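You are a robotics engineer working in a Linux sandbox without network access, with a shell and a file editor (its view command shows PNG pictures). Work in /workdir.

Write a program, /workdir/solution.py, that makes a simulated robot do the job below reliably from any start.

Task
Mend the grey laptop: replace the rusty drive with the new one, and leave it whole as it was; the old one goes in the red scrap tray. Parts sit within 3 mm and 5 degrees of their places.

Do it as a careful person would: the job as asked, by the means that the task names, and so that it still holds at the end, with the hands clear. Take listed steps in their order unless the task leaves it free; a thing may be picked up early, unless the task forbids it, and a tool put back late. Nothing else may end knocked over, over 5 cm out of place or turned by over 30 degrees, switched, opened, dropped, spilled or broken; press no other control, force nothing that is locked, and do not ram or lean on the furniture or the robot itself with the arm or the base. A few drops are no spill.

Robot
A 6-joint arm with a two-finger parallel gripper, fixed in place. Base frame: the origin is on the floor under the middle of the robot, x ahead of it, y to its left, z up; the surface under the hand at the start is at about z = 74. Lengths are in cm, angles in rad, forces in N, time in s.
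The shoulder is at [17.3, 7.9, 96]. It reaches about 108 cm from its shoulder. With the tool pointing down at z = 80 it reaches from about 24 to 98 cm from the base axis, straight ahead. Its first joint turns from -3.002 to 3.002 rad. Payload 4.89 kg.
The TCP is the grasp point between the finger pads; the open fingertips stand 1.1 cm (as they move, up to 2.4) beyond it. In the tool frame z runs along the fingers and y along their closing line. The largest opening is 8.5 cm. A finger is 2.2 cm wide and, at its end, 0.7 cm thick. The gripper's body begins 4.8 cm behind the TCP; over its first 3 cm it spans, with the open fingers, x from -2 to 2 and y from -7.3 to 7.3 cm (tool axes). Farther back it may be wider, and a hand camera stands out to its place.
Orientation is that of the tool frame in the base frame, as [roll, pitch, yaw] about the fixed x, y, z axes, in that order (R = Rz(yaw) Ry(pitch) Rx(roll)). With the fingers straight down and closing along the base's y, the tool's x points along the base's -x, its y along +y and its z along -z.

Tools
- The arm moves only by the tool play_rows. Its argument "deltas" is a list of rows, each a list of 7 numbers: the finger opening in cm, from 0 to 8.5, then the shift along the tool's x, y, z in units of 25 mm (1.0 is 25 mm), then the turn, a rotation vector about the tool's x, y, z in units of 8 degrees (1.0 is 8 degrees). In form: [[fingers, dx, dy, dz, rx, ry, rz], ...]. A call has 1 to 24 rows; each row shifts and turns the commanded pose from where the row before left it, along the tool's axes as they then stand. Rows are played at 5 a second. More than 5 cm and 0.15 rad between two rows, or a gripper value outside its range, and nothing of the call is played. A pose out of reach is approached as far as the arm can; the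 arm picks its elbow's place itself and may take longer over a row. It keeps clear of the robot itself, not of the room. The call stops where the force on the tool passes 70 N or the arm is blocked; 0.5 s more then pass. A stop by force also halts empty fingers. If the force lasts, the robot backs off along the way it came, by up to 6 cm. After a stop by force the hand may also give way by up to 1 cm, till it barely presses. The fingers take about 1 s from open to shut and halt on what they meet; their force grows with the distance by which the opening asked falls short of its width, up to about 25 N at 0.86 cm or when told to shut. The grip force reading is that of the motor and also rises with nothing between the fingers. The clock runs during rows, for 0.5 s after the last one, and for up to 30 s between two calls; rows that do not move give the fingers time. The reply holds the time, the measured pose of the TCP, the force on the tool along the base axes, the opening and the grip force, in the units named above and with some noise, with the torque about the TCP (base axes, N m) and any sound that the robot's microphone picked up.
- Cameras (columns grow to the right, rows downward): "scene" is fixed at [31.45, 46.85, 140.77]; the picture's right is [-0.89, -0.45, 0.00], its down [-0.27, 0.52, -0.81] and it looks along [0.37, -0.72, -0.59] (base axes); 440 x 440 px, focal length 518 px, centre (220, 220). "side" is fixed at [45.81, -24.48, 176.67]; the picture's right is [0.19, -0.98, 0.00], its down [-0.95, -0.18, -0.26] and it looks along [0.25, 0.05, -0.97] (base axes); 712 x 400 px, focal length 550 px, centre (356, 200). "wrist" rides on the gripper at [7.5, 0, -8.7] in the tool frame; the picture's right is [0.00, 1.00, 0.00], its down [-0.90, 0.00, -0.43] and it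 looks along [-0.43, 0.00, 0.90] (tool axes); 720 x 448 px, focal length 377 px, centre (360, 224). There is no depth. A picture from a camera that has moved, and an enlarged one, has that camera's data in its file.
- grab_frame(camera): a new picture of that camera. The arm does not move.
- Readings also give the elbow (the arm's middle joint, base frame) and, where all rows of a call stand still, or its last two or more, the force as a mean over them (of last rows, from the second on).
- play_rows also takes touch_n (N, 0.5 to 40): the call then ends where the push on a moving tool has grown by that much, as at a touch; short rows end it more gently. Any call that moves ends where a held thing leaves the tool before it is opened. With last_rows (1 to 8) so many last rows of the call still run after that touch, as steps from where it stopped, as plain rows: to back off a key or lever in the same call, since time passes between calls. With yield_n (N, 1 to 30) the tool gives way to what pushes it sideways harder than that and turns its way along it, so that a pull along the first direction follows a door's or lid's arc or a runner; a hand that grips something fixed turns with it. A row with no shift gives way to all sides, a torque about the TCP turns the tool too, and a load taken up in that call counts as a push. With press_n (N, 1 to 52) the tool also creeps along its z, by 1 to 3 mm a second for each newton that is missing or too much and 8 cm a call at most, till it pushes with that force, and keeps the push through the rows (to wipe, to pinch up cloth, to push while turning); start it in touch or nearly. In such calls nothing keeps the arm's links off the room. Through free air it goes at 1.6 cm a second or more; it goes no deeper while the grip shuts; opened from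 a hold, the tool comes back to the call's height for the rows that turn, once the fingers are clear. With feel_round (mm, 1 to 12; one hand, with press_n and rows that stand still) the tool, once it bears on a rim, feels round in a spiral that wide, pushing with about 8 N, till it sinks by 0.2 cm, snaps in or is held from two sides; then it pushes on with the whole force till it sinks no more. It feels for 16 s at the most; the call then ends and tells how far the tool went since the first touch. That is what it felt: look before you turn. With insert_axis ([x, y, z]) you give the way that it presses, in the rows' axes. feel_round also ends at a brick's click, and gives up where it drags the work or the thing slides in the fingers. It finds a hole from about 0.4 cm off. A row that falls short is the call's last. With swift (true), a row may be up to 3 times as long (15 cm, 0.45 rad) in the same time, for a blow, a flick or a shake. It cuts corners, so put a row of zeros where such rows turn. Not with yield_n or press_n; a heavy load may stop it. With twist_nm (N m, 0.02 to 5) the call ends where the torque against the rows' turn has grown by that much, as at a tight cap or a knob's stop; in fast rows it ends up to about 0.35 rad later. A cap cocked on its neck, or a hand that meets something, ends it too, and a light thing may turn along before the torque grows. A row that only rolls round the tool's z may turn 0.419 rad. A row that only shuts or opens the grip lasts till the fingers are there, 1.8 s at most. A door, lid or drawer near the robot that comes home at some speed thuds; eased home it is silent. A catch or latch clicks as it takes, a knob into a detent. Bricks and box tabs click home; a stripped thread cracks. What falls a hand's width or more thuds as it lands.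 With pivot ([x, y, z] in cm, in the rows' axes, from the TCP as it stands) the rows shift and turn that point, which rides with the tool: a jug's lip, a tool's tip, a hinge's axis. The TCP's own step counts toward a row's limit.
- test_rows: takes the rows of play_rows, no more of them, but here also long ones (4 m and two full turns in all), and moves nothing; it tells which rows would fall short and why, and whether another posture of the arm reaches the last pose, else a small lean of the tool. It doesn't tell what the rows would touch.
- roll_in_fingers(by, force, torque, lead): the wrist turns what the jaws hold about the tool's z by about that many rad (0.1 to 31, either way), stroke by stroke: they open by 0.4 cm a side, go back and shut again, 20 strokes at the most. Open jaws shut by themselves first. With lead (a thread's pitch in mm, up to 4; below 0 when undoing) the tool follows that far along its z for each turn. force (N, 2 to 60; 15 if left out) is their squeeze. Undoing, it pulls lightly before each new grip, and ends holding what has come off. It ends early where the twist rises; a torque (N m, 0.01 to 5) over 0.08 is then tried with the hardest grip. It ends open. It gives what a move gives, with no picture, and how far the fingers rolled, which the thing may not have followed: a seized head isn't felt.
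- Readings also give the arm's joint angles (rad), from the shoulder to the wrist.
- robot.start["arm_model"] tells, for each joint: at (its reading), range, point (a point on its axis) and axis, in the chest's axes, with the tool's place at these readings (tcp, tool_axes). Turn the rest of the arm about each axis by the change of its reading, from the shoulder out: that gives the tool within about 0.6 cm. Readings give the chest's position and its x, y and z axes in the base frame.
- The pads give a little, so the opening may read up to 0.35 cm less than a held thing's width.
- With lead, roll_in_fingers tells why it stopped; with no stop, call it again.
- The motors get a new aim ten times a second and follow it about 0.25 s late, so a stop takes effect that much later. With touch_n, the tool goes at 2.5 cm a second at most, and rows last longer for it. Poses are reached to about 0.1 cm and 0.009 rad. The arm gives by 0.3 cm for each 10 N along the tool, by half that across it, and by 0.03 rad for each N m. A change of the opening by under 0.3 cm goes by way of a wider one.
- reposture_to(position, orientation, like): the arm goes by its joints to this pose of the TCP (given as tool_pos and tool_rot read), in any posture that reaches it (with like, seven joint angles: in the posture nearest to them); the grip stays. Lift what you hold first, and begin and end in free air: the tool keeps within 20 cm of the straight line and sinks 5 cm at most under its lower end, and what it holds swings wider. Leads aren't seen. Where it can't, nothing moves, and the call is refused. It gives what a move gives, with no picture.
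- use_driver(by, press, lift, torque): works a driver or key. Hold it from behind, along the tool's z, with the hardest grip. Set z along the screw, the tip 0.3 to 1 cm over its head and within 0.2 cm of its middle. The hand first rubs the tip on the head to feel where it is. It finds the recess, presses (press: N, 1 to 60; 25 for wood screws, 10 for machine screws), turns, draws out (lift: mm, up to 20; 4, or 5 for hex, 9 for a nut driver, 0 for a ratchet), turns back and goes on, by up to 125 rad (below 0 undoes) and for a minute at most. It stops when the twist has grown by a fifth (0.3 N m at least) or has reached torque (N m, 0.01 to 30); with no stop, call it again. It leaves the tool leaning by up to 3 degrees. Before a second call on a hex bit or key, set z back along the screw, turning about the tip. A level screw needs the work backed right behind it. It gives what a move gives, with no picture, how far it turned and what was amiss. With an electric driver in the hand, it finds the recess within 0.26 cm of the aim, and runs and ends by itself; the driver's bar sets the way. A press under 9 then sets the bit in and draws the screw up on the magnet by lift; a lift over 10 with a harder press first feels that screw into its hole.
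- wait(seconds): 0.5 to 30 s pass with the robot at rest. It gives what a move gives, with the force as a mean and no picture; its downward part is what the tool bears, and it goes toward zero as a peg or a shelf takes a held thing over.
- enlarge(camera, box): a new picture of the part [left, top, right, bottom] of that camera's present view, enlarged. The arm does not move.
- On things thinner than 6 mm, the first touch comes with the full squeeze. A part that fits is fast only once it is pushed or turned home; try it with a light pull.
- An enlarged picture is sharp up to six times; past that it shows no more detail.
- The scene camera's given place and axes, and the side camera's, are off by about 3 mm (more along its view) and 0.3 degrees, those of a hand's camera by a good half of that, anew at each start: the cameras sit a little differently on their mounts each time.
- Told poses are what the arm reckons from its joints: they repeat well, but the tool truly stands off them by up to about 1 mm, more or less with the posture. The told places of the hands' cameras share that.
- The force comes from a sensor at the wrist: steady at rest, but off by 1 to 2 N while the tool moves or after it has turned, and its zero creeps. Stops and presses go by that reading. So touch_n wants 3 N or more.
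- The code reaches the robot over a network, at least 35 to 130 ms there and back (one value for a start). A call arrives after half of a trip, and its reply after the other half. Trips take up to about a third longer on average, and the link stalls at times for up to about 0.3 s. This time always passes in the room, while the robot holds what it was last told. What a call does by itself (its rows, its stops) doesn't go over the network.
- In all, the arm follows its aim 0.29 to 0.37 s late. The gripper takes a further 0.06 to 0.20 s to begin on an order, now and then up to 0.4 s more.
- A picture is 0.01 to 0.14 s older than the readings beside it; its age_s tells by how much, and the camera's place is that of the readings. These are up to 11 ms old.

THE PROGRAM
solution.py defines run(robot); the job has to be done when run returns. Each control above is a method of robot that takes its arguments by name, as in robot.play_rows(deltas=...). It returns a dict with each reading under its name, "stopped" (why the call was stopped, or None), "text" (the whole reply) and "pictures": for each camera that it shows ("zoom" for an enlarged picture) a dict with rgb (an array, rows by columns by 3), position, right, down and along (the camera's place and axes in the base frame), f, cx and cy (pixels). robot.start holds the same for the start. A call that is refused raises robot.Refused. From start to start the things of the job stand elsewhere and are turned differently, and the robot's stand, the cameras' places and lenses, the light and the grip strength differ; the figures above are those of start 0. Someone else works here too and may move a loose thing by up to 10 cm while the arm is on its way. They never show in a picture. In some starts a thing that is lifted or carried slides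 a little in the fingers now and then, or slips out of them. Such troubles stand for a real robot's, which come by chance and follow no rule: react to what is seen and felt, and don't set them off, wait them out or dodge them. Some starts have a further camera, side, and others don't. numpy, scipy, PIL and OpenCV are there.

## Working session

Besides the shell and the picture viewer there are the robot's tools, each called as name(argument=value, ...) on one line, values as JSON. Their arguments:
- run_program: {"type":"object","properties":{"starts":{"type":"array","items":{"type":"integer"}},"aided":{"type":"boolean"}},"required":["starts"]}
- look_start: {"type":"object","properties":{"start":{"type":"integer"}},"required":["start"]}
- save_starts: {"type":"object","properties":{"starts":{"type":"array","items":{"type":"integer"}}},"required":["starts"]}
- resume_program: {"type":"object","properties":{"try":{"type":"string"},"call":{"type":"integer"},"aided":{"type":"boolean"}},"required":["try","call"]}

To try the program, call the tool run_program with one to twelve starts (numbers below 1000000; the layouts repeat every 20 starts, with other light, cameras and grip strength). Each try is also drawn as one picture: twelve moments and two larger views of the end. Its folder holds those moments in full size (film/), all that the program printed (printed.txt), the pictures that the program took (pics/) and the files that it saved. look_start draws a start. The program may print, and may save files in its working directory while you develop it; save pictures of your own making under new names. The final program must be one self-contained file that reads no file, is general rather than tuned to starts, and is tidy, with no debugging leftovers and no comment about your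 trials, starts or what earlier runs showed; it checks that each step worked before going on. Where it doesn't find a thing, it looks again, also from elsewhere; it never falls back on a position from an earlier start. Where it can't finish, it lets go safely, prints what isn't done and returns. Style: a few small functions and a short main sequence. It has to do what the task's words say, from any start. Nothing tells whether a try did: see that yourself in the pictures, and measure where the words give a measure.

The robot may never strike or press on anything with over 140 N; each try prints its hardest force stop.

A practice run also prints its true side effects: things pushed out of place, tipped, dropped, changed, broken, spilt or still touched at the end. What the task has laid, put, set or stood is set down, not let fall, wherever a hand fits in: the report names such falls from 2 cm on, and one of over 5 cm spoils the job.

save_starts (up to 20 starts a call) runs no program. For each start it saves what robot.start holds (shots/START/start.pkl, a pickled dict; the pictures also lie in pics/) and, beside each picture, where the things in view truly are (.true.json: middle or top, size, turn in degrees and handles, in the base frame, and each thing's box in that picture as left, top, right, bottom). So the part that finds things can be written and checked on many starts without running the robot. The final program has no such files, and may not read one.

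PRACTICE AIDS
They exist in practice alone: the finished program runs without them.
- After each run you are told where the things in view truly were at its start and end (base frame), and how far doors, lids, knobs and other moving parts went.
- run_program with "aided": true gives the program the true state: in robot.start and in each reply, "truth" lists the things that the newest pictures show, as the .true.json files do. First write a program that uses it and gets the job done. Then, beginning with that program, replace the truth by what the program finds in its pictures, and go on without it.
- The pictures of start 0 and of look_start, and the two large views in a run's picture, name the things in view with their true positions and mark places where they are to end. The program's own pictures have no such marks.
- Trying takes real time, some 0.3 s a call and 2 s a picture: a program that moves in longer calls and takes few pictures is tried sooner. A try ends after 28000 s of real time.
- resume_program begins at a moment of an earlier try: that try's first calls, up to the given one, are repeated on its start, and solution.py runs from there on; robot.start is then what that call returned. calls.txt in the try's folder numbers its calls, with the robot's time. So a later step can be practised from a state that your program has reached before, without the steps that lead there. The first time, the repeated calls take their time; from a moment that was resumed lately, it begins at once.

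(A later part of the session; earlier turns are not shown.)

```bash
cd /workdir/dev; cat p2_vision.py
```

```text
# ---------------------------------------------------------------- vision

CELL = 0.35
XS, YS = np.arange(15, 120, CELL), np.arange(-95, 65, CELL)  # a grid over all that the arm can reach
# How far a fit may shift and turn from its guess, along the thing's own axes.
LOOSE = np.array([2, 2, 1, 0.1, 0.1, 0.2])
LEVEL = np.array([2, 2, 0.3, 0.001, 0.001, 0.2])


class Picture:
    """A picture with its camera's pose, and the parts of it that are known to be hidden."""

    def __init__(self, shot, mount=np.eye(4)):
        self.rgb = cv2.GaussianBlur(np.asarray(shot["rgb"], np.float32), (0, 0), 0.7) + 12
        self.focal, self.centre = shot["f"], np.array([shot["cx"], shot["cy"]]) - 0.5
        axes = Rotation.from_matrix(np.c_[shot["right"], shot["down"], shot["along"]])
        self.camera = pose(shot["position"], axes.as_rotvec()) @ mount
        self.clear = np.zeros(self.rgb.shape[:2], np.uint8)
        self.clear[4:-4, 4:-4] = 1

    def project(self, points, mount=np.eye(4)):
        seen = moved(inv(self.camera @ mount), points)
        return self.centre + self.focal * seen[..., :2] / np.maximum(seen[..., 2:], 0.5)

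    def hide(self, points):
        hull = cv2.convexHull(self.project(points).round().astype(np.int32))
        cv2.fillConvexPoly(self.clear, hull, 0)
        cv2.polylines(self.clear, [hull], True, 0, 9)


def sample(image, pixels):
    return cv2.remap(image, pixels.astype(np.float32), None, cv2.INTER_LINEAR, borderMode=cv2.BORDER_REPLICATE)


def contour(model, at, picture):
    """The model's edges that the picture can show, and their points as seen from its camera."""
    points, normal = model["point"].copy(), model["normal"]
    ray = moved(inv(at), picture.camera[:3, 3]) - points
    facing = (ray * normal).sum(1)
    across = ray[:, 2:] * normal - facing[:, None] * [0, 0, 1]
    across /= norm(across, axis=1, keepdims=True)
    wall = facing > model["radius"]
    points[wall, 2], across[wall] = model["foot"][wall], normal[wall]
    points += model["radius"][:, None] * across
    shown = np.isfinite(points[:, 2])
    shown &= sample(picture.clear, picture.project(moved(at, np.nan_to_num(points)))[None])[0] > 0
    return shown, points


def match(model, at, picture, reach, blur=0.1):
    """Seeks each edge within reach pixels: its point, its normal in the picture, where it is and whether it is there."""
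    shown, points = contour(model, at, picture)
    points = np.nan_to_num(points)
    pixels = picture.project(moved(at, points))
    along = picture.project(moved(at, points + 0.01 * np.cross(model["normal"], [0, 0, 1]))) - pixels
    normal = along[:, ::-1] * [1, -1] / (norm(along, axis=1, keepdims=True) + 1e-9)
    steps = np.arange(-round(2 * reach) - 2, round(2 * reach) + 3) / 2
    colour = sample(picture.rgb, pixels[:, None] + steps[:, None] * normal[:, None])
    colour = ndimage.gaussian_filter1d(colour, 2 * blur, axis=1, mode="nearest")
    tone = (np.log(colour) * model["tone"][:, None]).sum(2)
    slope = tone[:, :-2] - tone[:, 2:]
    strength = slope * colour[:, 1:-1].mean(2)
    before, here, after = strength[:, :-2], strength[:, 1:-1], strength[:, 2:]
    peaks = (here >= before) & (here > after) & (slope[:, 1:-1] > 0.035 / max(1, blur / 1.5))
    best = np.arange(len(points)), (peaks * here / (1 + (steps[2:-2] / reach) ** 2)).argmax(1)
    bend = np.maximum(2 * here[best] - before[best] - after[best], 1e-6)
    offset = steps[2:-2][best[1]] + np.clip(0.25 * (after[best] - before[best]) / bend, -0.5, 0.5)
    return points, normal, pixels + offset[:, None] * normal, shown & peaks[best], shown


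def solve(errors, x, spread, scale):
    """Robust least squares on errors(x) in pixels, with x expected within spread of zero."""
    for _ in range(5):
        error = errors(x)
        slopes = np.array([errors(x + step) - error for step in 1e-5 * np.eye(len(x))]) / 1e-5
        weighted = slopes / (scale ** 2 + error ** 2) / 10
        x = x - np.linalg.solve(weighted @ slopes.T + np.diag(spread ** -2.0), weighted @ error + x / spread ** 2)
    return x


def misses(matched, at, picture, mount=np.eye(4)):
    points, normal, pixels, found, _ = matched
    return ((picture.project(moved(at, points[found]), mount) - pixels[found]) * normal[found]).sum(1)


def fit(thing, guess, picture, spread=LOOSE, reaches=(1.0, 0.6, 0.5, 0.15, 0.1, 0.07)):
    """The thing's pose near the guess, and the share of its visible edges that are found there."""
    x, at = np.zeros(6), guess
    scale = picture.focal / norm(picture.camera[:3, 3] - guess[:3, 3])
    for reach in reaches:
        rough, pixels = reach > 0.3, max(1.5, reach * scale)
        model = thing.model[thing.model["use"] != (FINE if rough or scale < 10 else ROUGH)]
        matched = match(model, at, picture, pixels, 0.15 * scale if rough else 0.1)
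        x = solve(lambda x: misses(matched, guess @ pose(x[:3], x[3:]), picture), x, spread, pixels / 5)
        at = guess @ pose(x[:3], x[3:])
    *_, found, shown = match(model, at, picture, 1.0)
    lengthwise = abs(model["normal"][:, 1]) > 0.7
    return at, min((found & kind).sum() / ((shown & kind).sum() + 3) for kind in (lengthwise, ~lengthwise))


def table_view(picture, height, xs, ys):
    """The log colours on a level grid, and which of its cells the picture shows."""
    grid = np.stack([*np.meshgrid(xs, ys, indexing="ij"), np.full((len(xs), len(ys)), height)], -1)
    pixels = picture.project(grid)
    blur = 0.4 * CELL * picture.focal * picture.camera[2, 2] ** 2 / (picture.camera[2, 3] - height)
    return np.log(sample(cv2.GaussianBlur(picture.rgb, (0, 0), blur), pixels)), sample(picture.clear, pixels) > 0


def candidates(thing, picture, level, count=4):
    """The level poses at which the thing's edges agree best with the picture."""
    _, shown = table_view(picture, level + thing.top, XS, YS)
    xs, ys = XS[shown.any(1)], YS[shown.any(0)]
    if min(len(xs), len(ys)) < 10:
        return []
    colour, shown = table_view(picture, level + thing.top, xs, ys)
    shown = ndimage.binary_erosion(shown, iterations=2)
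    model = thing.model[thing.model["use"] != FINE]
    tones, kind = np.unique(model["tone"], axis=0, return_inverse=True)
    size = [fft.next_fast_len(n + round(abs(thing.corners).max() / CELL)) for n in shown.shape]
    planes = np.moveaxis(colour @ tones.T, 2, 0)
    slope = sum(unit * ndimage.gaussian_filter(planes, (0, 0.9, 0.9), order)
                for unit, order in ((-1, (0, 1, 0)), (-1j, (0, 0, 1))))
    spectra = fft.fft2((shown * slope / (abs(slope) + 0.08)).astype(np.complex64), size)
    turns, scores = np.radians(np.arange(0, 360, 3)), []
    for turn in turns:
        cells = (model["point"] @ [1, 1j, 0] * np.exp(1j * turn) / CELL).round()
        stencil = np.zeros_like(spectra)
        np.add.at(stencil, (kind.ravel(), cells.real.astype(int) % size[0], cells.imag.astype(int) % size[1]),
                  model["normal"] @ [1, 1j, 0] * np.exp(1j * turn))
        scores.append(fft.ifft2((spectra * fft.fft2(stencil).conj()).sum(0)).real[:len(xs), :len(ys)])
    scores, best = np.array(scores), []
    for _ in range(count):
        k, i, j = np.unravel_index(scores.argmax(), scores.shape)
        best.append(pose((xs[i], ys[j], level), (0, 0, turns[k])))
        scores[np.arange(k - 6, k + 7) % len(turns), max(i - 5, 0):i + 6, max(j - 5, 0):j + 6] = 0
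    return best


def recognise(thing, picture, table, guess=None):
    """The best pose of the thing anywhere in the picture, lying on or leaning against something, and its score."""
    starts = [at for level in (0, 1.6, 3.3) for at in candidates(thing, picture, table + level)]
    starts += [] if guess is None else [guess]
    fits = [fit(thing, at, picture) for at in starts]
    if thing.seat and max(score for _, score in fits) < 0.75:
        tilts = [pose(turn=turn) for turn in 0.25 * np.r_[np.eye(3)[:2], -np.eye(3)[:2]]]
        fits += [fit(thing, at @ tilt, picture) for at in starts for tilt in tilts]
    return max(fits, key=lambda result: result[1], default=(None, 0))


def tip_length(gap):
    """How far the fingertips stand beyond the TCP at an opening."""
    return np.sqrt(5.715 ** 2 - (gap / 2 - 0.55) ** 2) - 3.29


def finger_shapes(gap):
    """Convex shapes in the tool frame that hold the fingers and their links."""
    y, z = gap / 2, tip_length(gap)
    pad = [(1.15, y, z), (1.15, y + 0.75, z), (0.8, y + 1.5, z - 0.5), (1.15, y, z - 3.9), (1.15, y + 1.3, z - 3.9)]
    link = [(1.35, y + 0.2, z - 4.2), (1.35, y + 1.2, z - 4), (2, y + 2.2, z - 5.5), (2, y + 4.6, z - 8), (2, y, z - 8)]
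    return [np.array([(front * a, side * b, c) for a, b, c in shape for front in (-1, 1)])
            for shape in (pad, link) for side in (-1, 1)]


def held_pose(part, tool, in_hand, picture):
    """Where a gripped part is; the pads leave it free to slide and turn in their own plane only."""
    axes = abs(part.grip[:3, :3])
    spread = np.r_[axes @ [0.5, 0.05, 0.5], axes @ [0.02, 0.2, 0.004]]
    at, score = fit(part, tool @ in_hand, picture, spread)
    if score < 0.5:
        starts = [tool @ pose((x, 0, 2.5), (0, turn, 0)) @ pose((0, 0, -2.3)) @ inv(part.grip)
                  for x in (-1, 0, 1) for turn in (-0.3, -0.12, 0, 0.12, 0.3)]
        at, score = max([(at, score + 0.05)] + [fit(part, start, picture, spread) for start in starts],
                        key=lambda result: result[1])
    if score < 0.3:
        raise Trouble(f"the {part.name} does not show properly in the fingers")
    return at
```

```bash
cd /workdir/dev; cat p3_arm.py; cat p4_task.py; cat dbg.py
```

```text
# ---------------------------------------------------------------- the arm

ROW_UNITS = np.r_[[2.5] * 3, [np.radians(8)] * 3]
BASE_AXIS = np.array([6.0, 0, 0])
ROLL_LIMIT = 3.0  # of the last joint


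class Trouble(Exception):
    """A step has not worked."""


def outward(at):
    """The level direction and distance of a pose from the first joint."""
    line = (at[:3, 3] - BASE_AXIS) * [1, 1, 0]
    return line / norm(line), norm(line)


def swing_and_roll(tool):
    """About the angles of the first and the last joint when the tool points down."""
    way, distance = outward(tool @ pose((0, 0, -24)))
    swing = np.arctan2(way[1], way[0]) - np.arcsin(min(1, 13.3 / distance))
    return swing, wrapped(swing + np.pi - heading(tool))


def turned(tool, turn):
    """The tool turned about base axes through a point just beyond its fingertips."""
    pivot = pose(moved(tool, np.array([0, 0, 3.0])))
    return pivot @ pose(turn=turn) @ inv(pivot) @ tool


def reachable(tool):
    """The pose, leaning outward and rolled back as far as the arm needs it."""
    way, distance = outward(tool)
    lean = (distance - 10.7 - np.sqrt(81.3 ** 2 - (tool[2, 3] - 72) ** 2)) / 21
    tool = turned(tool, np.clip(lean, 0, 0.7) * np.cross(way, [0, 0, 1]))
    roll = swing_and_roll(tool)[1]
    return turned(tool, (0, 0, roll - np.clip(roll, -ROLL_LIMIT, ROLL_LIMIT)))


def path(start, goal, step):
    """Poses on the straight line to the goal, turning the way round that the last joint allows."""
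    swing, roll = np.subtract(swing_and_roll(goal), swing_and_roll(start))
    spin, shift = swing - roll, goal[:3, 3] - start[:3, 3]
    lean = vector(inv(start) @ pose(turn=(0, 0, -spin)) @ goal)[3:]
    count = int(max(norm(shift) / step, (abs(spin) + norm(lean)) / 0.13)) + 1
    axes = pose(turn=vector(start)[3:])
    return [pose(start[:3, 3] + t * shift, (0, 0, t * spin)) @ axes @ pose(turn=t * lean)
            for t in np.linspace(0, 1, count + 1)]


class Arm:
    """The robot, what it holds and what it knows about the things on the table."""

    def __init__(self, robot):
        self.robot, self.reading = robot, robot.start
        self.aim, self.opening = self.tool, 8.5
        self.mount = np.eye(4)  # the wrist camera's true pose against its told one
        self.load, self.in_hand, self.clicked = None, None, False
        self.table, self.known = 74.0, {}

    @property
    def tool(self):
        return pose(self.reading["tool_pos"], Rotation.from_euler("xyz", self.reading["tool_rot"]).as_rotvec())

    def play(self, rows, **options):
        self.reading = self.robot.play_rows(deltas=[[self.opening, *map(float, row)] for row in rows], **options)
        for sound in re.findall("snap|click|pop", str(self.reading.get("heard"))):
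            self.clicked = sound != "pop"
        if self.reading["stopped"]:
            self.aim = self.tool
        if self.load and (self.reading["finger_gap"] < self.load.width - 0.4
                          or "left the tool" in str(self.reading["stopped"])):
            name, self.load = self.load.name, None
            raise Trouble(f"the {name} slipped out of the fingers")

    def move(self, goal, step=3.0, touch=None):
        """Goes straight to the goal, step cm a row; False if it met a push of touch N on the way."""
        poses = path(self.aim, reachable(goal), step)
        rows = [vector(inv(a) @ b) / ROW_UNITS for a, b in zip(poses, poses[1:])] + [np.zeros(6)] * 2
        self.aim = poses[-1]
        for i in range(0, len(rows), 24):
            self.play(rows[i:i + 24], **({"touch_n": touch} if touch else {}))
            if self.reading["stopped"] and not touch:
                raise Trouble(f"the arm {self.reading['stopped']}")
            if self.reading["stopped"]:
                return False
        return True

    def glide(self, goal, step=3.0):
        """A move through free air, after which the tool's place tells where the arm is really aiming."""
        self.move(goal, step)
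        error = vector(inv(self.aim) @ self.tool)
        error *= 0.3 if norm(error[:3]) < 0.15 and norm(error[3:]) < 0.015 else 1
        self.aim = self.aim @ pose(error[:3], error[3:])

    def rise(self, height, step=1.5):
        """Straight up, if the TCP is lower than that over the table."""
        if self.aim[2, 3] < self.table + height - 0.2:
            self.glide(raised(self.aim, self.table + height - self.aim[2, 3]), step)

    def set_fingers(self, opening):
        self.opening = float(opening)
        self.play([np.zeros(6)])

    def look(self):
        """A wrist picture with the fingers and their load masked; it also tells how the load sits now."""
        picture = Picture(self.robot.grab_frame(camera="wrist")["pictures"]["wrist"], self.mount)
        for shape in finger_shapes(self.reading["finger_gap"]):
            picture.hide(moved(self.tool, shape))
        if self.load:
            self.in_hand = inv(self.tool) @ held_pose(self.load, self.tool, self.in_hand, picture)
            for block in self.load.blocks:
                picture.hide(moved(self.tool @ self.in_hand, block))
        return picture


# ---------------------------------------------------------------- finding things

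CARRY = 4.9  # a carried part's height over the table: just clear of the laptop's feet
LOOKOUTS = ((52, 8), (55, -45), (78, -15))


def levelled(at, height=None):
    return pose((*at[:2, 3], at[2, 3] if height is None else height), (0, 0, heading(at)))


def tilt(at):
    return np.arccos(min(1, at[2, 2]))


def carrying(arm, at):
    """The tool's pose that holds the load level over a place."""
    return levelled(at, arm.table + CARRY) @ inv(arm.in_hand)


def travel(arm, goal):
    """Up out of the things first, then over to the goal."""
    if arm.load:
        lowest = moved(arm.tool @ arm.in_hand, arm.load.corners)[:, 2].min()
        arm.rise(CARRY + arm.tool[2, 3] - lowest, step=0.6)
    else:
        arm.rise(8.5)
    arm.glide(goal, step=2.5 if arm.load else 4.0)


def overview(arm, x, y, height):
    travel(arm, pose((x, y, arm.table)) @ hand_at(height, np.pi) @ pose(turn=(0, 0.3, 0)))
    return arm.look()


def wide_views(arm, near=None):
    """Pictures of more and more of the table."""
    if near is not None and not arm.load:
        arm.opening = 8.5
        yield overview(arm, min(near[0, 3], 82), near[1, 3], 22)
    yield Picture(arm.robot.grab_frame(camera="scene")["pictures"]["scene"])
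    for x, y in LOOKOUTS:
        arm.opening = 0.0 if arm.load else 8.5
        yield overview(arm, x, y, 36)


def sightings(arm, thing):
    """Where the thing was last, then where wider views seem to show it."""
    if thing in arm.known:
        yield arm.known[thing]
    for picture in wide_views(arm, arm.known.get(thing)):
        at, score = recognise(thing, picture, arm.table)
        if score > 0.4:
            yield at


def locate(arm, thing, place=None):
    """Finds a thing and ends above it, or with the load above a place in it. Gives its pose and the picture."""
    for at in sightings(arm, thing):
        for _ in range(3):
            if thing is TRAY and at[1, 0] > 0:
                at = at @ pose(turn=(0, 0, np.pi))
            if not arm.load:
                arm.opening = thing.width + 2.0 if thing.seat else 8.5
            travel(arm, carrying(arm, at @ place) if arm.load else raised(levelled(at) @ thing.grip, 6))
            picture = arm.look()
            guess, (at, score) = at, recognise(thing, picture, arm.table, at)
            if score < 0.5:
                break
            if thing is TRAY and at[1, 0] > 0:
                at = at @ pose(turn=(0, 0, np.pi))
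            if norm(at[:3, 3] - guess[:3, 3]) < 1 and abs(wrapped(heading(at) - heading(guess))) < 0.1:
                if tilt(at) < 0.035 or not thing.seat:
                    at, _ = fit(thing, levelled(at), picture, LEVEL, reaches=(0.15, 0.1, 0.07))
                arm.known[thing] = at
                return at, picture
    raise Trouble(f"the {thing.name} is not to be seen")


def calibrate(arm):
    """Works out how the wrist camera sits on its mount, from views of the laptop from several sides."""
    laptop, first = locate(arm, LAPTOP)
    pictures = [first]
    for turn, pitch in ((-1.2, 0.0), (0, 0.6), (1.2, 0.0)):
        travel(arm, laptop @ pose((0, -3, 0)) @ hand_at(16, turn - np.pi / 2) @ pose((3 - 10 * pitch, 0, 0), (0, pitch, 0)))
        pictures.append(arm.look())
    model = LAPTOP.model[LAPTOP.model["use"] != ROUGH]
    matches = [match(model, fit(LAPTOP, laptop, picture)[0], picture, 1.5) for picture in pictures]

    def errors(x):
        at, mount = laptop @ pose(x[:3], x[3:6]), pose(x[6:9], x[9:])
        return np.concatenate([misses(matched, at, picture, mount) for matched, picture in zip(matches, pictures)])

    x = np.zeros(12)
    for scale in (5, 1, 0.4):
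        x = solve(errors, x, np.r_[LEVEL, [0.2] * 3, [0.004] * 3], scale)
    if np.percentile(abs(errors(x)), 85) > 1:
        raise Trouble("the views of the laptop do not agree")
    arm.mount = arm.mount @ pose(x[6:9], x[9:])
    arm.known[LAPTOP] = levelled(laptop @ pose(x[:3], x[3:6]))
    arm.table = arm.known[LAPTOP][2, 3]


def free_place(arm, part):
    """A pose for the part on bare table, in easy reach and well away from other things and the edge."""
    laptop = arm.known[LAPTOP]
    x, y = np.meshgrid(XS, YS, indexing="ij")
    handy = (abs(np.hypot(x, y) - 60) < 22) & (x < laptop[0, 3] + 5)
    outline = np.concatenate([edges(corners, 0, DARK, trim=0, step=1.5)["point"] for corners in part.boxes])
    cells = (np.r_[outline, outline / 2] @ laptop[:2, :3].T / CELL).round().astype(int)
    bare = np.zeros(x.shape, bool)
    for count, picture in enumerate(wide_views(arm)):
        colour, shown = table_view(picture, arm.table, XS, YS)
        bare |= shown & (colour @ GREEN > 0.22) & (colour[..., 1] > colour[..., 2])
        distance = ndimage.distance_transform_edt(ndimage.binary_opening(bare, iterations=4)) * CELL
        room = handy * np.min([np.roll(distance, -cell, (0, 1)) for cell in cells], axis=0)
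        merit = np.minimum(room, 7) - 0.06 * np.hypot(x - laptop[0, 3], y - laptop[1, 3])
        best = np.unravel_index(np.where(room > 1.5, merit, -np.inf).argmax(), x.shape)
        if count and room[best] > 6 - 1.5 * count:
            return pose((x[best], y[best], arm.table), (0, 0, heading(laptop)))
    raise Trouble(f"there is no room on the table for the {part.name}")


# ---------------------------------------------------------------- handling parts

def pick(arm, part):
    """Grips the part wherever it is, draws it gently up and checks that it has come along."""
    if arm.load is part:
        return
    at, _ = locate(arm, part)
    grip = at @ part.grip
    arm.glide(grip @ pose((0, 0, -4)), step=1.5)
    if not arm.move(grip, step=0.35, touch=6) and norm(arm.tool[:3, 3] - grip[:3, 3]) > 0.35:
        raise Trouble(f"the fingers met something on the way to the {part.name}")
    arm.set_fingers(0)
    if abs(arm.reading["finger_gap"] - part.width) > 0.35:
        raise Trouble(f"the fingers missed the {part.name}")
    arm.load, arm.in_hand = part, inv(part.grip)
    arm.move(arm.aim @ pose((0, 0, -1.5)), step=0.3)
    arm.rise(max(CARRY, at[2, 3] - arm.table + 1.5) + part.grip[2, 3], step=0.6)
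    arm.look()


def release(arm):
    """Opens the fingers where they are and backs out."""
    if arm.load:
        arm.known[arm.load], arm.load = arm.tool @ arm.in_hand, None
    arm.set_fingers(min(8.5, arm.reading["finger_gap"] + 1.5))
    arm.glide(arm.aim @ pose((0, 0, -3)), step=1.0)


def set_down(arm, at):
    """Lowers the load until it bears on what is under it, and lets go there."""
    goal = at @ inv(arm.in_hand)
    if arm.move(raised(goal, 0.8), step=0.45, touch=5):
        arm.move(raised(goal, -0.5), step=0.15, touch=3.5)
    if arm.tool[2, 3] > goal[2, 3] + 0.7:
        raise Trouble(f"something is in the way under the {arm.load.name}")
    release(arm)


def align(arm, goal):
    """The arm ignores tiny steps, so it comes in anew until the load's corners happen to stand true."""
    corners = moved(arm.in_hand, arm.load.corners)
    wanted = moved(reachable(goal), corners)
    arm.glide(goal, step=0.6)
    for attempt in range(12):
        error = (moved(arm.tool, corners) - wanted) @ goal[:3, :2]
        if abs(error).max() < 0.035 + 0.003 * attempt:
            return
        way = 2.4 * attempt
        arm.move(goal @ pose((0.25 * np.cos(way), 0.25 * np.sin(way), -0.2), (0, 0, 0.025 * np.cos(1.3 * way))))
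        arm.glide(goal)


def push_home(arm, home):
    """Lowers the load into its seat and presses it; False if it catches on the rim or gives no click."""
    part, goal = arm.load, home @ inv(arm.in_hand)
    align(arm, raised(goal, part.depth + 0.45))
    arm.clicked = False
    arm.move(raised(arm.aim, -part.depth - 0.6), step=0.12, touch=3.5)
    height = arm.tool[2, 3] - goal[2, 3]
    if arm.clicked or height < max(part.depth - 0.3, 0.17):
        arm.move(raised(arm.aim, -max(height, 0) - 0.4), step=0.15)
        arm.move(raised(arm.aim, arm.tool[2, 3] - arm.aim[2, 3] - 0.08))
    return arm.clicked


def check_seated(arm, part):
    at, picture = locate(arm, part)
    laptop, score = fit(LAPTOP, levelled(at @ inv(pose(part.seat)), arm.table), picture, LEVEL)
    error = norm(moved(at, part.corners) - moved(laptop @ pose(part.seat), part.corners), axis=1).max()
    if score < 0.4 or error > 0.22:
        raise Trouble(f"the {part.name} does not sit in its place")
    arm.known[LAPTOP] = laptop


# ---------------------------------------------------------------- the job

def lay_aside(arm, part):
    place = free_place(arm, part)
    pick(arm, part)
    travel(arm, carrying(arm, place))
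    arm.look()
    set_down(arm, place)


def scrap(arm, part):
    middle = pose((0, 0, 0.4))
    if not arm.load:
        locate(arm, TRAY)
    pick(arm, part)
    tray, _ = locate(arm, TRAY, middle)
    set_down(arm, levelled(tray, arm.table) @ middle)
    at, picture = locate(arm, part)
    tray, score = fit(TRAY, tray, picture, LEVEL)
    if score < 0.4 or (abs(moved(inv(tray) @ at, part.corners)) > (8.3, 6.3, 1.2)).any():
        raise Trouble(f"the {part.name} does not lie in the tray")


def install(arm, part):
    pick(arm, part)
    for x, y in ((0, 0), (0, 0), (0.05, 0.05), (-0.05, -0.05), (0.05, -0.05), (-0.05, 0.05)):
        laptop, _ = locate(arm, LAPTOP, pose(part.seat))
        if push_home(arm, laptop @ pose(part.seat) @ pose((x, y, 0))):
            release(arm)
            return check_seated(arm, part)
    lay_aside(arm, part)
    raise Trouble(f"the {part.name} does not click in")


def attempt(arm, step, *things):
    """Does a step, starting it anew from what is then seen whenever it goes wrong."""
    for tries_left in reversed(range(6)):
        try:
            return step(arm, *things)
        except Trouble as trouble:
            if not tries_left:
                raise
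            print(f"Trying again: {trouble}.")
            if not arm.load:
                release(arm)


def run(robot):
    arm = Arm(robot)
    steps = [(lay_aside, BATTERY), (lay_aside, COVER), (scrap, OLD_DRIVE),
             (install, NEW_DRIVE), (install, COVER), (install, BATTERY)]
    try:
        attempt(arm, calibrate)
        for part in (BATTERY, COVER, OLD_DRIVE):
            arm.known[part] = arm.known[LAPTOP] @ pose(part.seat)
        while steps:
            attempt(arm, *steps[0])
            steps.pop(0)
        print("The laptop is mended and the rusty drive is in the scrap tray.")
    except (Trouble, robot.Refused) as trouble:
        print(f"Stopped, as {trouble}. Not done:", ", ".join(f"{step.__name__} the {part.name}" for step, part in steps))
    arm.rise(20)


# ---- development logging
import pickle as _pk, time as _time
_log = open('log.txt', 'w')
def _P(*a): print(*a, file=_log, flush=True)
def _f(T): return ' '.join('%5.1f' % v for v in vector(T) * [10, 10, 10, 1e3, 1e3, 1e3])
def _g(T): return '%s h%.1f t%.1f' % (T[:3, 3].round(2), np.degrees(heading(T)), np.degrees(tilt(T)))
_A = []
def _wrap(name, before=None, after=None):
    fn = globals()[name]
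    def w(*a, **k):
        if before: before(*a, **k)
        r = fn(*a, **k)
        if after: after(r, *a, **k)
        return r
    w.__name__ = name
    globals()[name] = w
class _R:
    def __init__(s, r): s.r = r; s.start = r.start; s.Refused = r.Refused; s.n = 0; s.prev = {}
    def __getattr__(s, k):
        def c(**kw):
            r = getattr(s.r, k)(**kw); s.n += 1
            if k == 'play_rows' and (r['stopped'] or r.get('heard') or 'reach' in r['text'] or norm(r['force']) > 8):
                _P('   #%d t%.0f' % (s.n, r['time']), r['tool_pos'], 'F', r['force'], 'gap', r['finger_gap'], str(r['stopped'])[:45], r.get('heard') or '', 'REACH' if 'reach' in r['text'] else '')
            if k == 'grab_frame':
                a = _A[0]; sh = dict(r['pictures'][kw['camera']])
                sh['jpg'] = cv2.imencode('.jpg', np.asarray(sh.pop('rgb'), np.uint8)[..., ::-1], [1, 97, cv2.IMWRITE_JPEG_SAMPLING_FACTOR, cv2.IMWRITE_JPEG_SAMPLING_FACTOR_444])[1]
                _S[s.n] = dict(sh, cam=kw['camera'], tool=a.tool, gap=a.reading['finger_gap'], mount=a.mount, load=a.load and a.load.name, in_hand=a.in_hand, table=a.table, truth=r.get('truth'))
            return r
        return c
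_S = {}
_init = Arm.__init__
def _i(s, robot): _init(s, _R(robot)); _A.append(s)
Arm.__init__ = _i
def _n(): return '#%d t%.0f' % (_A[0].robot.n, _A[0].reading['time'])
_wrap('recognise', after=lambda r, th, *a: _P('  ', _n(), 'see', th.name, '%.2f' % r[1], _g(r[0]) if r[0] is not None else None))
_wrap('held_pose', after=lambda r, p, tool, ih, pic: _P('  ', _n(), 'held', p.name, _f(p.grip @ inv(tool) @ r), '%.2f' % fit(p, r, pic, np.ones(6) * 1e-4, (0.07,))[1]))
_wrap('calibrate', after=lambda r, a: _P('mount', _f(a.mount), 'laptop', _g(a.known[LAPTOP])))
_wrap('free_place', after=lambda r, *a: _P('   free', _g(r)))
_wrap('align', before=lambda a, g: _A.append(a.robot.n), after=lambda r, a, g: _P('  ', _n(), 'aligned in', a.robot.n - _A[-1], _f(inv(reachable(g) @ a.in_hand) @ a.tool @ a.in_hand)))
_wrap('push_home', after=lambda r, a, h: _P('  ', _n(), 'PUSH', a.load.name, r, _f(inv(h) @ a.tool @ a.in_hand)))
for _k in ('lay_aside', 'scrap', 'install', 'pick'):
    _wrap(_k, before=lambda a, p, _k=_k: _P(_n(), _k, p.name))
_print = print
def print(*a, **k):
    _print(*a, **k)
    if 'file' not in k: _print('!!', _n(), *a, file=_log, flush=True)
_run = run
def run(robot):
    try: _run(robot)
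    finally: _pk.dump(_S, open('shots.pkl', 'wb'))
```

```bash
cd /workdir; ls runs; cat runs/008_start2/log.txt; ls runs/008_start2 runs/008_start3
```

```text
002_start1
003_start1
004_start1
005_start1
006_start13
006_start19
006_start2
006_start7
007_start7
008_start0
008_start2
008_start3
   #1 t0 see laptop 0.93 [ 62.9  -15.7   74.15] h-93.1 t0.2
   #3 t5 see laptop 0.98 [ 63.36 -16.11  73.94] h-93.0 t0.2
mount   1.2  -1.1  -1.0  -0.1  -1.5  -0.5 laptop [ 63.21 -16.03  73.98] h-93.0 t0.0
#9 t17 lay_aside battery
   free [56.3  14.55 73.98] h-93.0 t0.0
#12 t21 pick battery
   #14 t26 see battery 0.88 [ 71.67 -16.44  76.16] h-93.1 t0.3
   #18 t36 [71.71, -16.46, 81.06] F [0.5, -1.0, -1.8] gap 4.88 None pop 
   #20 t38 held battery  -0.4   1.2  -0.2 -10.6  -7.0  -0.2 0.73
   #22 t42 held battery  -0.1   1.5  -0.4  -4.5  -6.3  -0.8 0.73
   #24 t47 [56.19, 14.52, 77.45] F [0.1, 0.3, -1.9] gap 4.88 stopped in row 8: the force on the tool chang  
#26 t50 lay_aside cover
   free [ 49.65 -60.    73.98] h-93.0 t0.0
#32 t61 pick cover
   #34 t64 see cover 0.70 [ 58.98 -19.81  77.05] h-93.0 t0.2
   #38 t74 [59.04, -19.83, 81.34] F [-0.2, 0.8, -1.7] gap 1.2 None pop 
   #40 t76 held cover  -0.3  -0.6  -0.2   0.5   1.6  -0.1 0.74
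   #42 t81 held cover   0.0  -0.8  -0.0  -1.2  -1.3   1.1 0.92
   #44 t86 [49.77, -60.03, 76.82] F [-0.2, -0.5, 0.3] gap 1.2 stopped in row 9: the force on the tool chang  
#46 t90 scrap rusty drive
   #47 t90 see scrap tray 0.90 [72.1  16.45 74.06] h89.9 t0.1
   #50 t98 see scrap tray 0.93 [72.47 16.01 73.96] h90.0 t0.3
#50 t98 pick rusty drive
   #52 t102 see rusty drive 0.90 [ 57.49 -24.53  75.15] h-93.2 t1.1
   #56 t111 [57.48, -24.52, 80.03] F [-0.3, 0.4, -2.7] gap 1.0 None pop 
   #58 t113 held rusty drive  -0.2  -0.1  -0.9  18.2  -0.4  -0.2 0.80
   #60 t118 held rusty drive   0.1  -0.0  -0.8  18.1  -2.5  -0.8 0.80
   #60 t118 see scrap tray 0.40 [72.44 16.01 73.96] h-89.9 t0.1
   #61 t118 see scrap tray 0.57 [71.27 17.13 75.37] h91.3 t4.3
   #63 t121 held rusty drive   0.4   0.1  -0.8  17.3  -2.7  -1.5 0.78
   #63 t121 see scrap tray 0.50 [72.51 16.01 73.95] h90.1 t0.2
   #65 t123 held rusty drive  -0.1  -0.0  -0.4  18.7  -1.6  -1.6 0.80
   #65 t123 see scrap tray 0.25 [72.4  16.01 73.96] h90.1 t0.4
   #66 t126 [62.03, 11.94, 96.44] F [0.7, 0.8, -1.0] gap 0.0 stopped in row 10: the held thing left the to thud 
!! #66 t126 Trying again: the rusty drive slipped out of the fingers.
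#68 t129 scrap rusty drive
   #70 t131 see scrap tray 0.93 [72.46 16.02 73.95] h90.1 t0.3
#70 t131 pick rusty drive
   #72 t135 see rusty drive 0.50 [ 57.41 -41.18  75.9 ] h109.5 t1.2
   #74 t142 see rusty drive 0.48 [ 58.83 -42.89  73.95] h-70.8 t0.8
   #77 t150 see rusty drive 0.59 [ 58.81 -42.91  74.05] h-70.9 t0.5
   #79 t154 see rusty drive 0.48 [ 58.83 -42.92  73.95] h-70.7 t0.7
   #80 t154 see rusty drive 0.95 [61.99 12.74 74.96] h-46.8 t1.6
   #82 t161 see rusty drive 0.90 [61.26 12.93 76.1 ] h-46.7 t1.2
   #84 t163 see rusty drive 0.90 [61.27 12.92 76.13] h-46.7 t1.1
   #90 t175 held rusty drive   0.1   3.4  -4.6  20.0  -4.3  -0.2 0.50
   #93 t179 held rusty drive   0.2   0.2  -0.3  24.9 -11.3  -0.6 0.81
   #93 t179 see scrap tray 0.25 [72.46 16.04 73.94] h90.1 t0.2
   #94 t179 see scrap tray 0.55 [69.71 17.89 77.07] h91.2 t6.3
   #96 t182 held rusty drive   0.3   0.8  -0.4  24.5 -11.8  -0.8 0.78
   #96 t182 see scrap tray 0.50 [72.4  16.08 74.05] h90.2 t0.2
   #98 t184 held rusty drive   0.3   0.5  -0.2  25.4 -13.1  -1.3 0.79
   #98 t184 see scrap tray 0.20 [72.19 16.01 73.95] h90.1 t0.2
   #100 t188 held rusty drive   0.1   1.8  -4.8  57.3  -3.1  -1.3 0.70
   #100 t188 see scrap tray 0.90 [ 64.94 -25.22  75.53] h177.2 t0.4
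   #102 t194 held rusty drive   1.5   0.5  -5.9  64.6  -4.1  -0.7 0.78
   #102 t194 see scrap tray 0.07 [ 60.75 -25.43  75.58] h177.0 t0.1
   #104 t198 held rusty drive   1.2   1.4  -4.5  92.1  -0.9   0.1 0.51
   #104 t198 see scrap tray 0.67 [ 50.73 -60.65  75.57] h87.1 t0.0
   #106 t203 held rusty drive   1.0   1.1  -4.3  86.1   1.1   0.8 0.52
   #106 t203 see scrap tray 0.81 [ 50.24 -61.42  73.91] h87.1 t1.0
   #108 t204 held rusty drive   0.4   3.2  -7.0 123.8   0.7   0.3 0.78
   #108 t204 see scrap tray 0.81 [ 50.19 -61.49  73.89] h87.0 t0.8
   #110 t209 [50.41, -61.49, 79.16] F [0.0, -1.5, 0.2] gap 1.0 stopped in row 4: the force on the tool chang  
!! #110 t209 Trying again: something is in the way under the rusty drive.
#110 t209 scrap rusty drive
#110 t209 pick rusty drive
   #113 t213 held rusty drive  -0.0   3.3  -7.0 137.8  16.1   1.2 0.77
   #113 t213 see scrap tray 0.88 [ 52.31 -60.51  75.62] h-2.9 t0.2
   #115 t217 held rusty drive   1.0   2.0  -7.6 138.9  23.5   2.0 0.71
   #115 t217 see scrap tray 0.50 [ 51.85 -63.72  75.93] h87.2 t0.6
   #117 t222 held rusty drive   0.6   1.8  -4.8 104.1  26.0   3.5 0.59
   #117 t222 see scrap tray 0.86 [ 52.91 -62.22  77.84] h177.1 t0.3
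   #118 t222 see scrap tray 0.90 [72.1  16.45 74.06] h90.0 t0.1
   #121 t232 held rusty drive  -0.1   3.4  -7.3 135.6  23.7   3.4 0.76
   #121 t232 see scrap tray 0.50 [72.48 16.03 73.93] h90.1 t0.2
   #123 t237 [72.68, 16.06, 78.45] F [0.4, 0.9, 0.3] gap 1.0 stopped in row 9: the force on the tool chang  
   #128 t244 see rusty drive 0.81 [72.52 15.99 74.32] h-89.6 t0.8
#128 t244 install new drive
#128 t244 pick new drive
   #129 t244 see new drive 0.78 [70.73 17.18 77.08] h-84.9 t18.8
   #131 t248 see new drive 0.50 [73.14 16.02 74.25] h-89.6 t9.2
   #133 t250 see new drive 0.44 [72.73 15.93 74.72] h-87.6 t13.2
   #135 t255 see new drive 0.54 [72.98 15.74 75.61] h-81.4 t22.3
   #137 t259 see new drive 0.36 [71.24 11.83 73.91] h-179.9 t11.8
   #139 t265 see new drive 0.95 [ 58.83 -42.98  74.13] h-70.8 t1.1
   #141 t268 see new drive 0.93 [ 58.82 -42.93  73.94] h-70.8 t0.8
   #147 t280 held new drive   0.5   0.2  -0.4   5.7   0.6  -0.6 0.89
   #149 t283 held new drive  -0.1   0.4  -0.5   4.7   1.7  -0.6 0.83
   #149 t283 see laptop 0.92 [ 63.21 -16.    73.97] h-93.1 t0.2
   #150 t286 aligned in 1   0.0   0.0   0.4  -2.3   2.2   1.5
   #151 t290 [57.48, -24.5, 78.56] F [-2.4, -0.1, -1.0] gap 1.0 stopped in row 14: the force on the tool chan snap 
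   #152 t291 [57.48, -24.5, 78.56] F [-3.0, 1.4, 7.4] gap 1.0 None  
   #153 t293 PUSH new drive True  -0.2   0.1  -0.3   0.7   1.4   1.5
   #158 t299 see new drive 0.93 [ 57.48 -24.52  75.16] h-92.9 t0.8
#158 t299 install cover
#158 t299 pick cover
   #160 t302 see cover 0.94 [ 49.72 -60.03  73.99] h-92.8 t0.2
   #166 t314 held cover  -0.1   0.1  -0.9   2.1  -0.8   0.8 0.92
   #168 t319 held cover   0.2  -0.3  -4.1 -22.4   3.7   1.3 0.71
   #168 t319 see laptop 0.94 [ 63.16 -16.03  74.02] h-93.0 t0.1
   #175 t330 aligned in 7   0.1  -0.1   0.3   1.9   0.6  -0.3
   #176 t332 [58.89, -19.79, 80.35] F [0.6, 0.2, -0.8] gap 1.2 stopped in row 10: the force on the tool chan snap 
   #178 t336 PUSH cover True   0.1  -0.2   0.2   2.0   2.6  -1.2
   #182 t340 see cover 0.67 [ 58.97 -19.8   77.1 ] h-93.2 t0.2
#182 t340 install battery
#182 t340 pick battery
   #184 t345 see battery 0.88 [56.45 14.53 73.97] h-93.1 t0.6
   #190 t358 held battery   0.3   1.4   0.5 -13.2  -5.7   1.1 0.73
   #192 t362 held battery   0.0   1.1  -1.6  -2.9   2.1   0.6 0.88
   #192 t362 see laptop 0.62 [ 63.18 -16.    73.96] h-93.2 t0.4
   #193 t364 aligned in 1   0.3  -0.1   0.6   0.7   6.1   1.3
   #194 t367 [71.54, -16.46, 80.34] F [0.3, 0.2, -3.6] gap 4.88 stopped in row 11: the force on the tool chan  
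   #195 t370 [71.51, -16.45, 79.78] F [-0.8, 3.4, 5.5] gap 4.88 None snap 
   #196 t371 PUSH battery True  -0.6  -0.2   0.7   0.7   6.1   1.3
   #200 t376 see battery 0.88 [ 71.7  -16.45  76.16] h-93.2 t0.2
!! #200 t376 The laptop is mended and the rusty drive is in the scrap tray.
runs/008_start2:
calls.txt
film
film.png
log.txt
pics
printed.txt
shots.pkl
solution.py

runs/008_start3:
calls.txt
film
film.png
log.txt
pics
printed.txt
shots.pkl
solution.py
```

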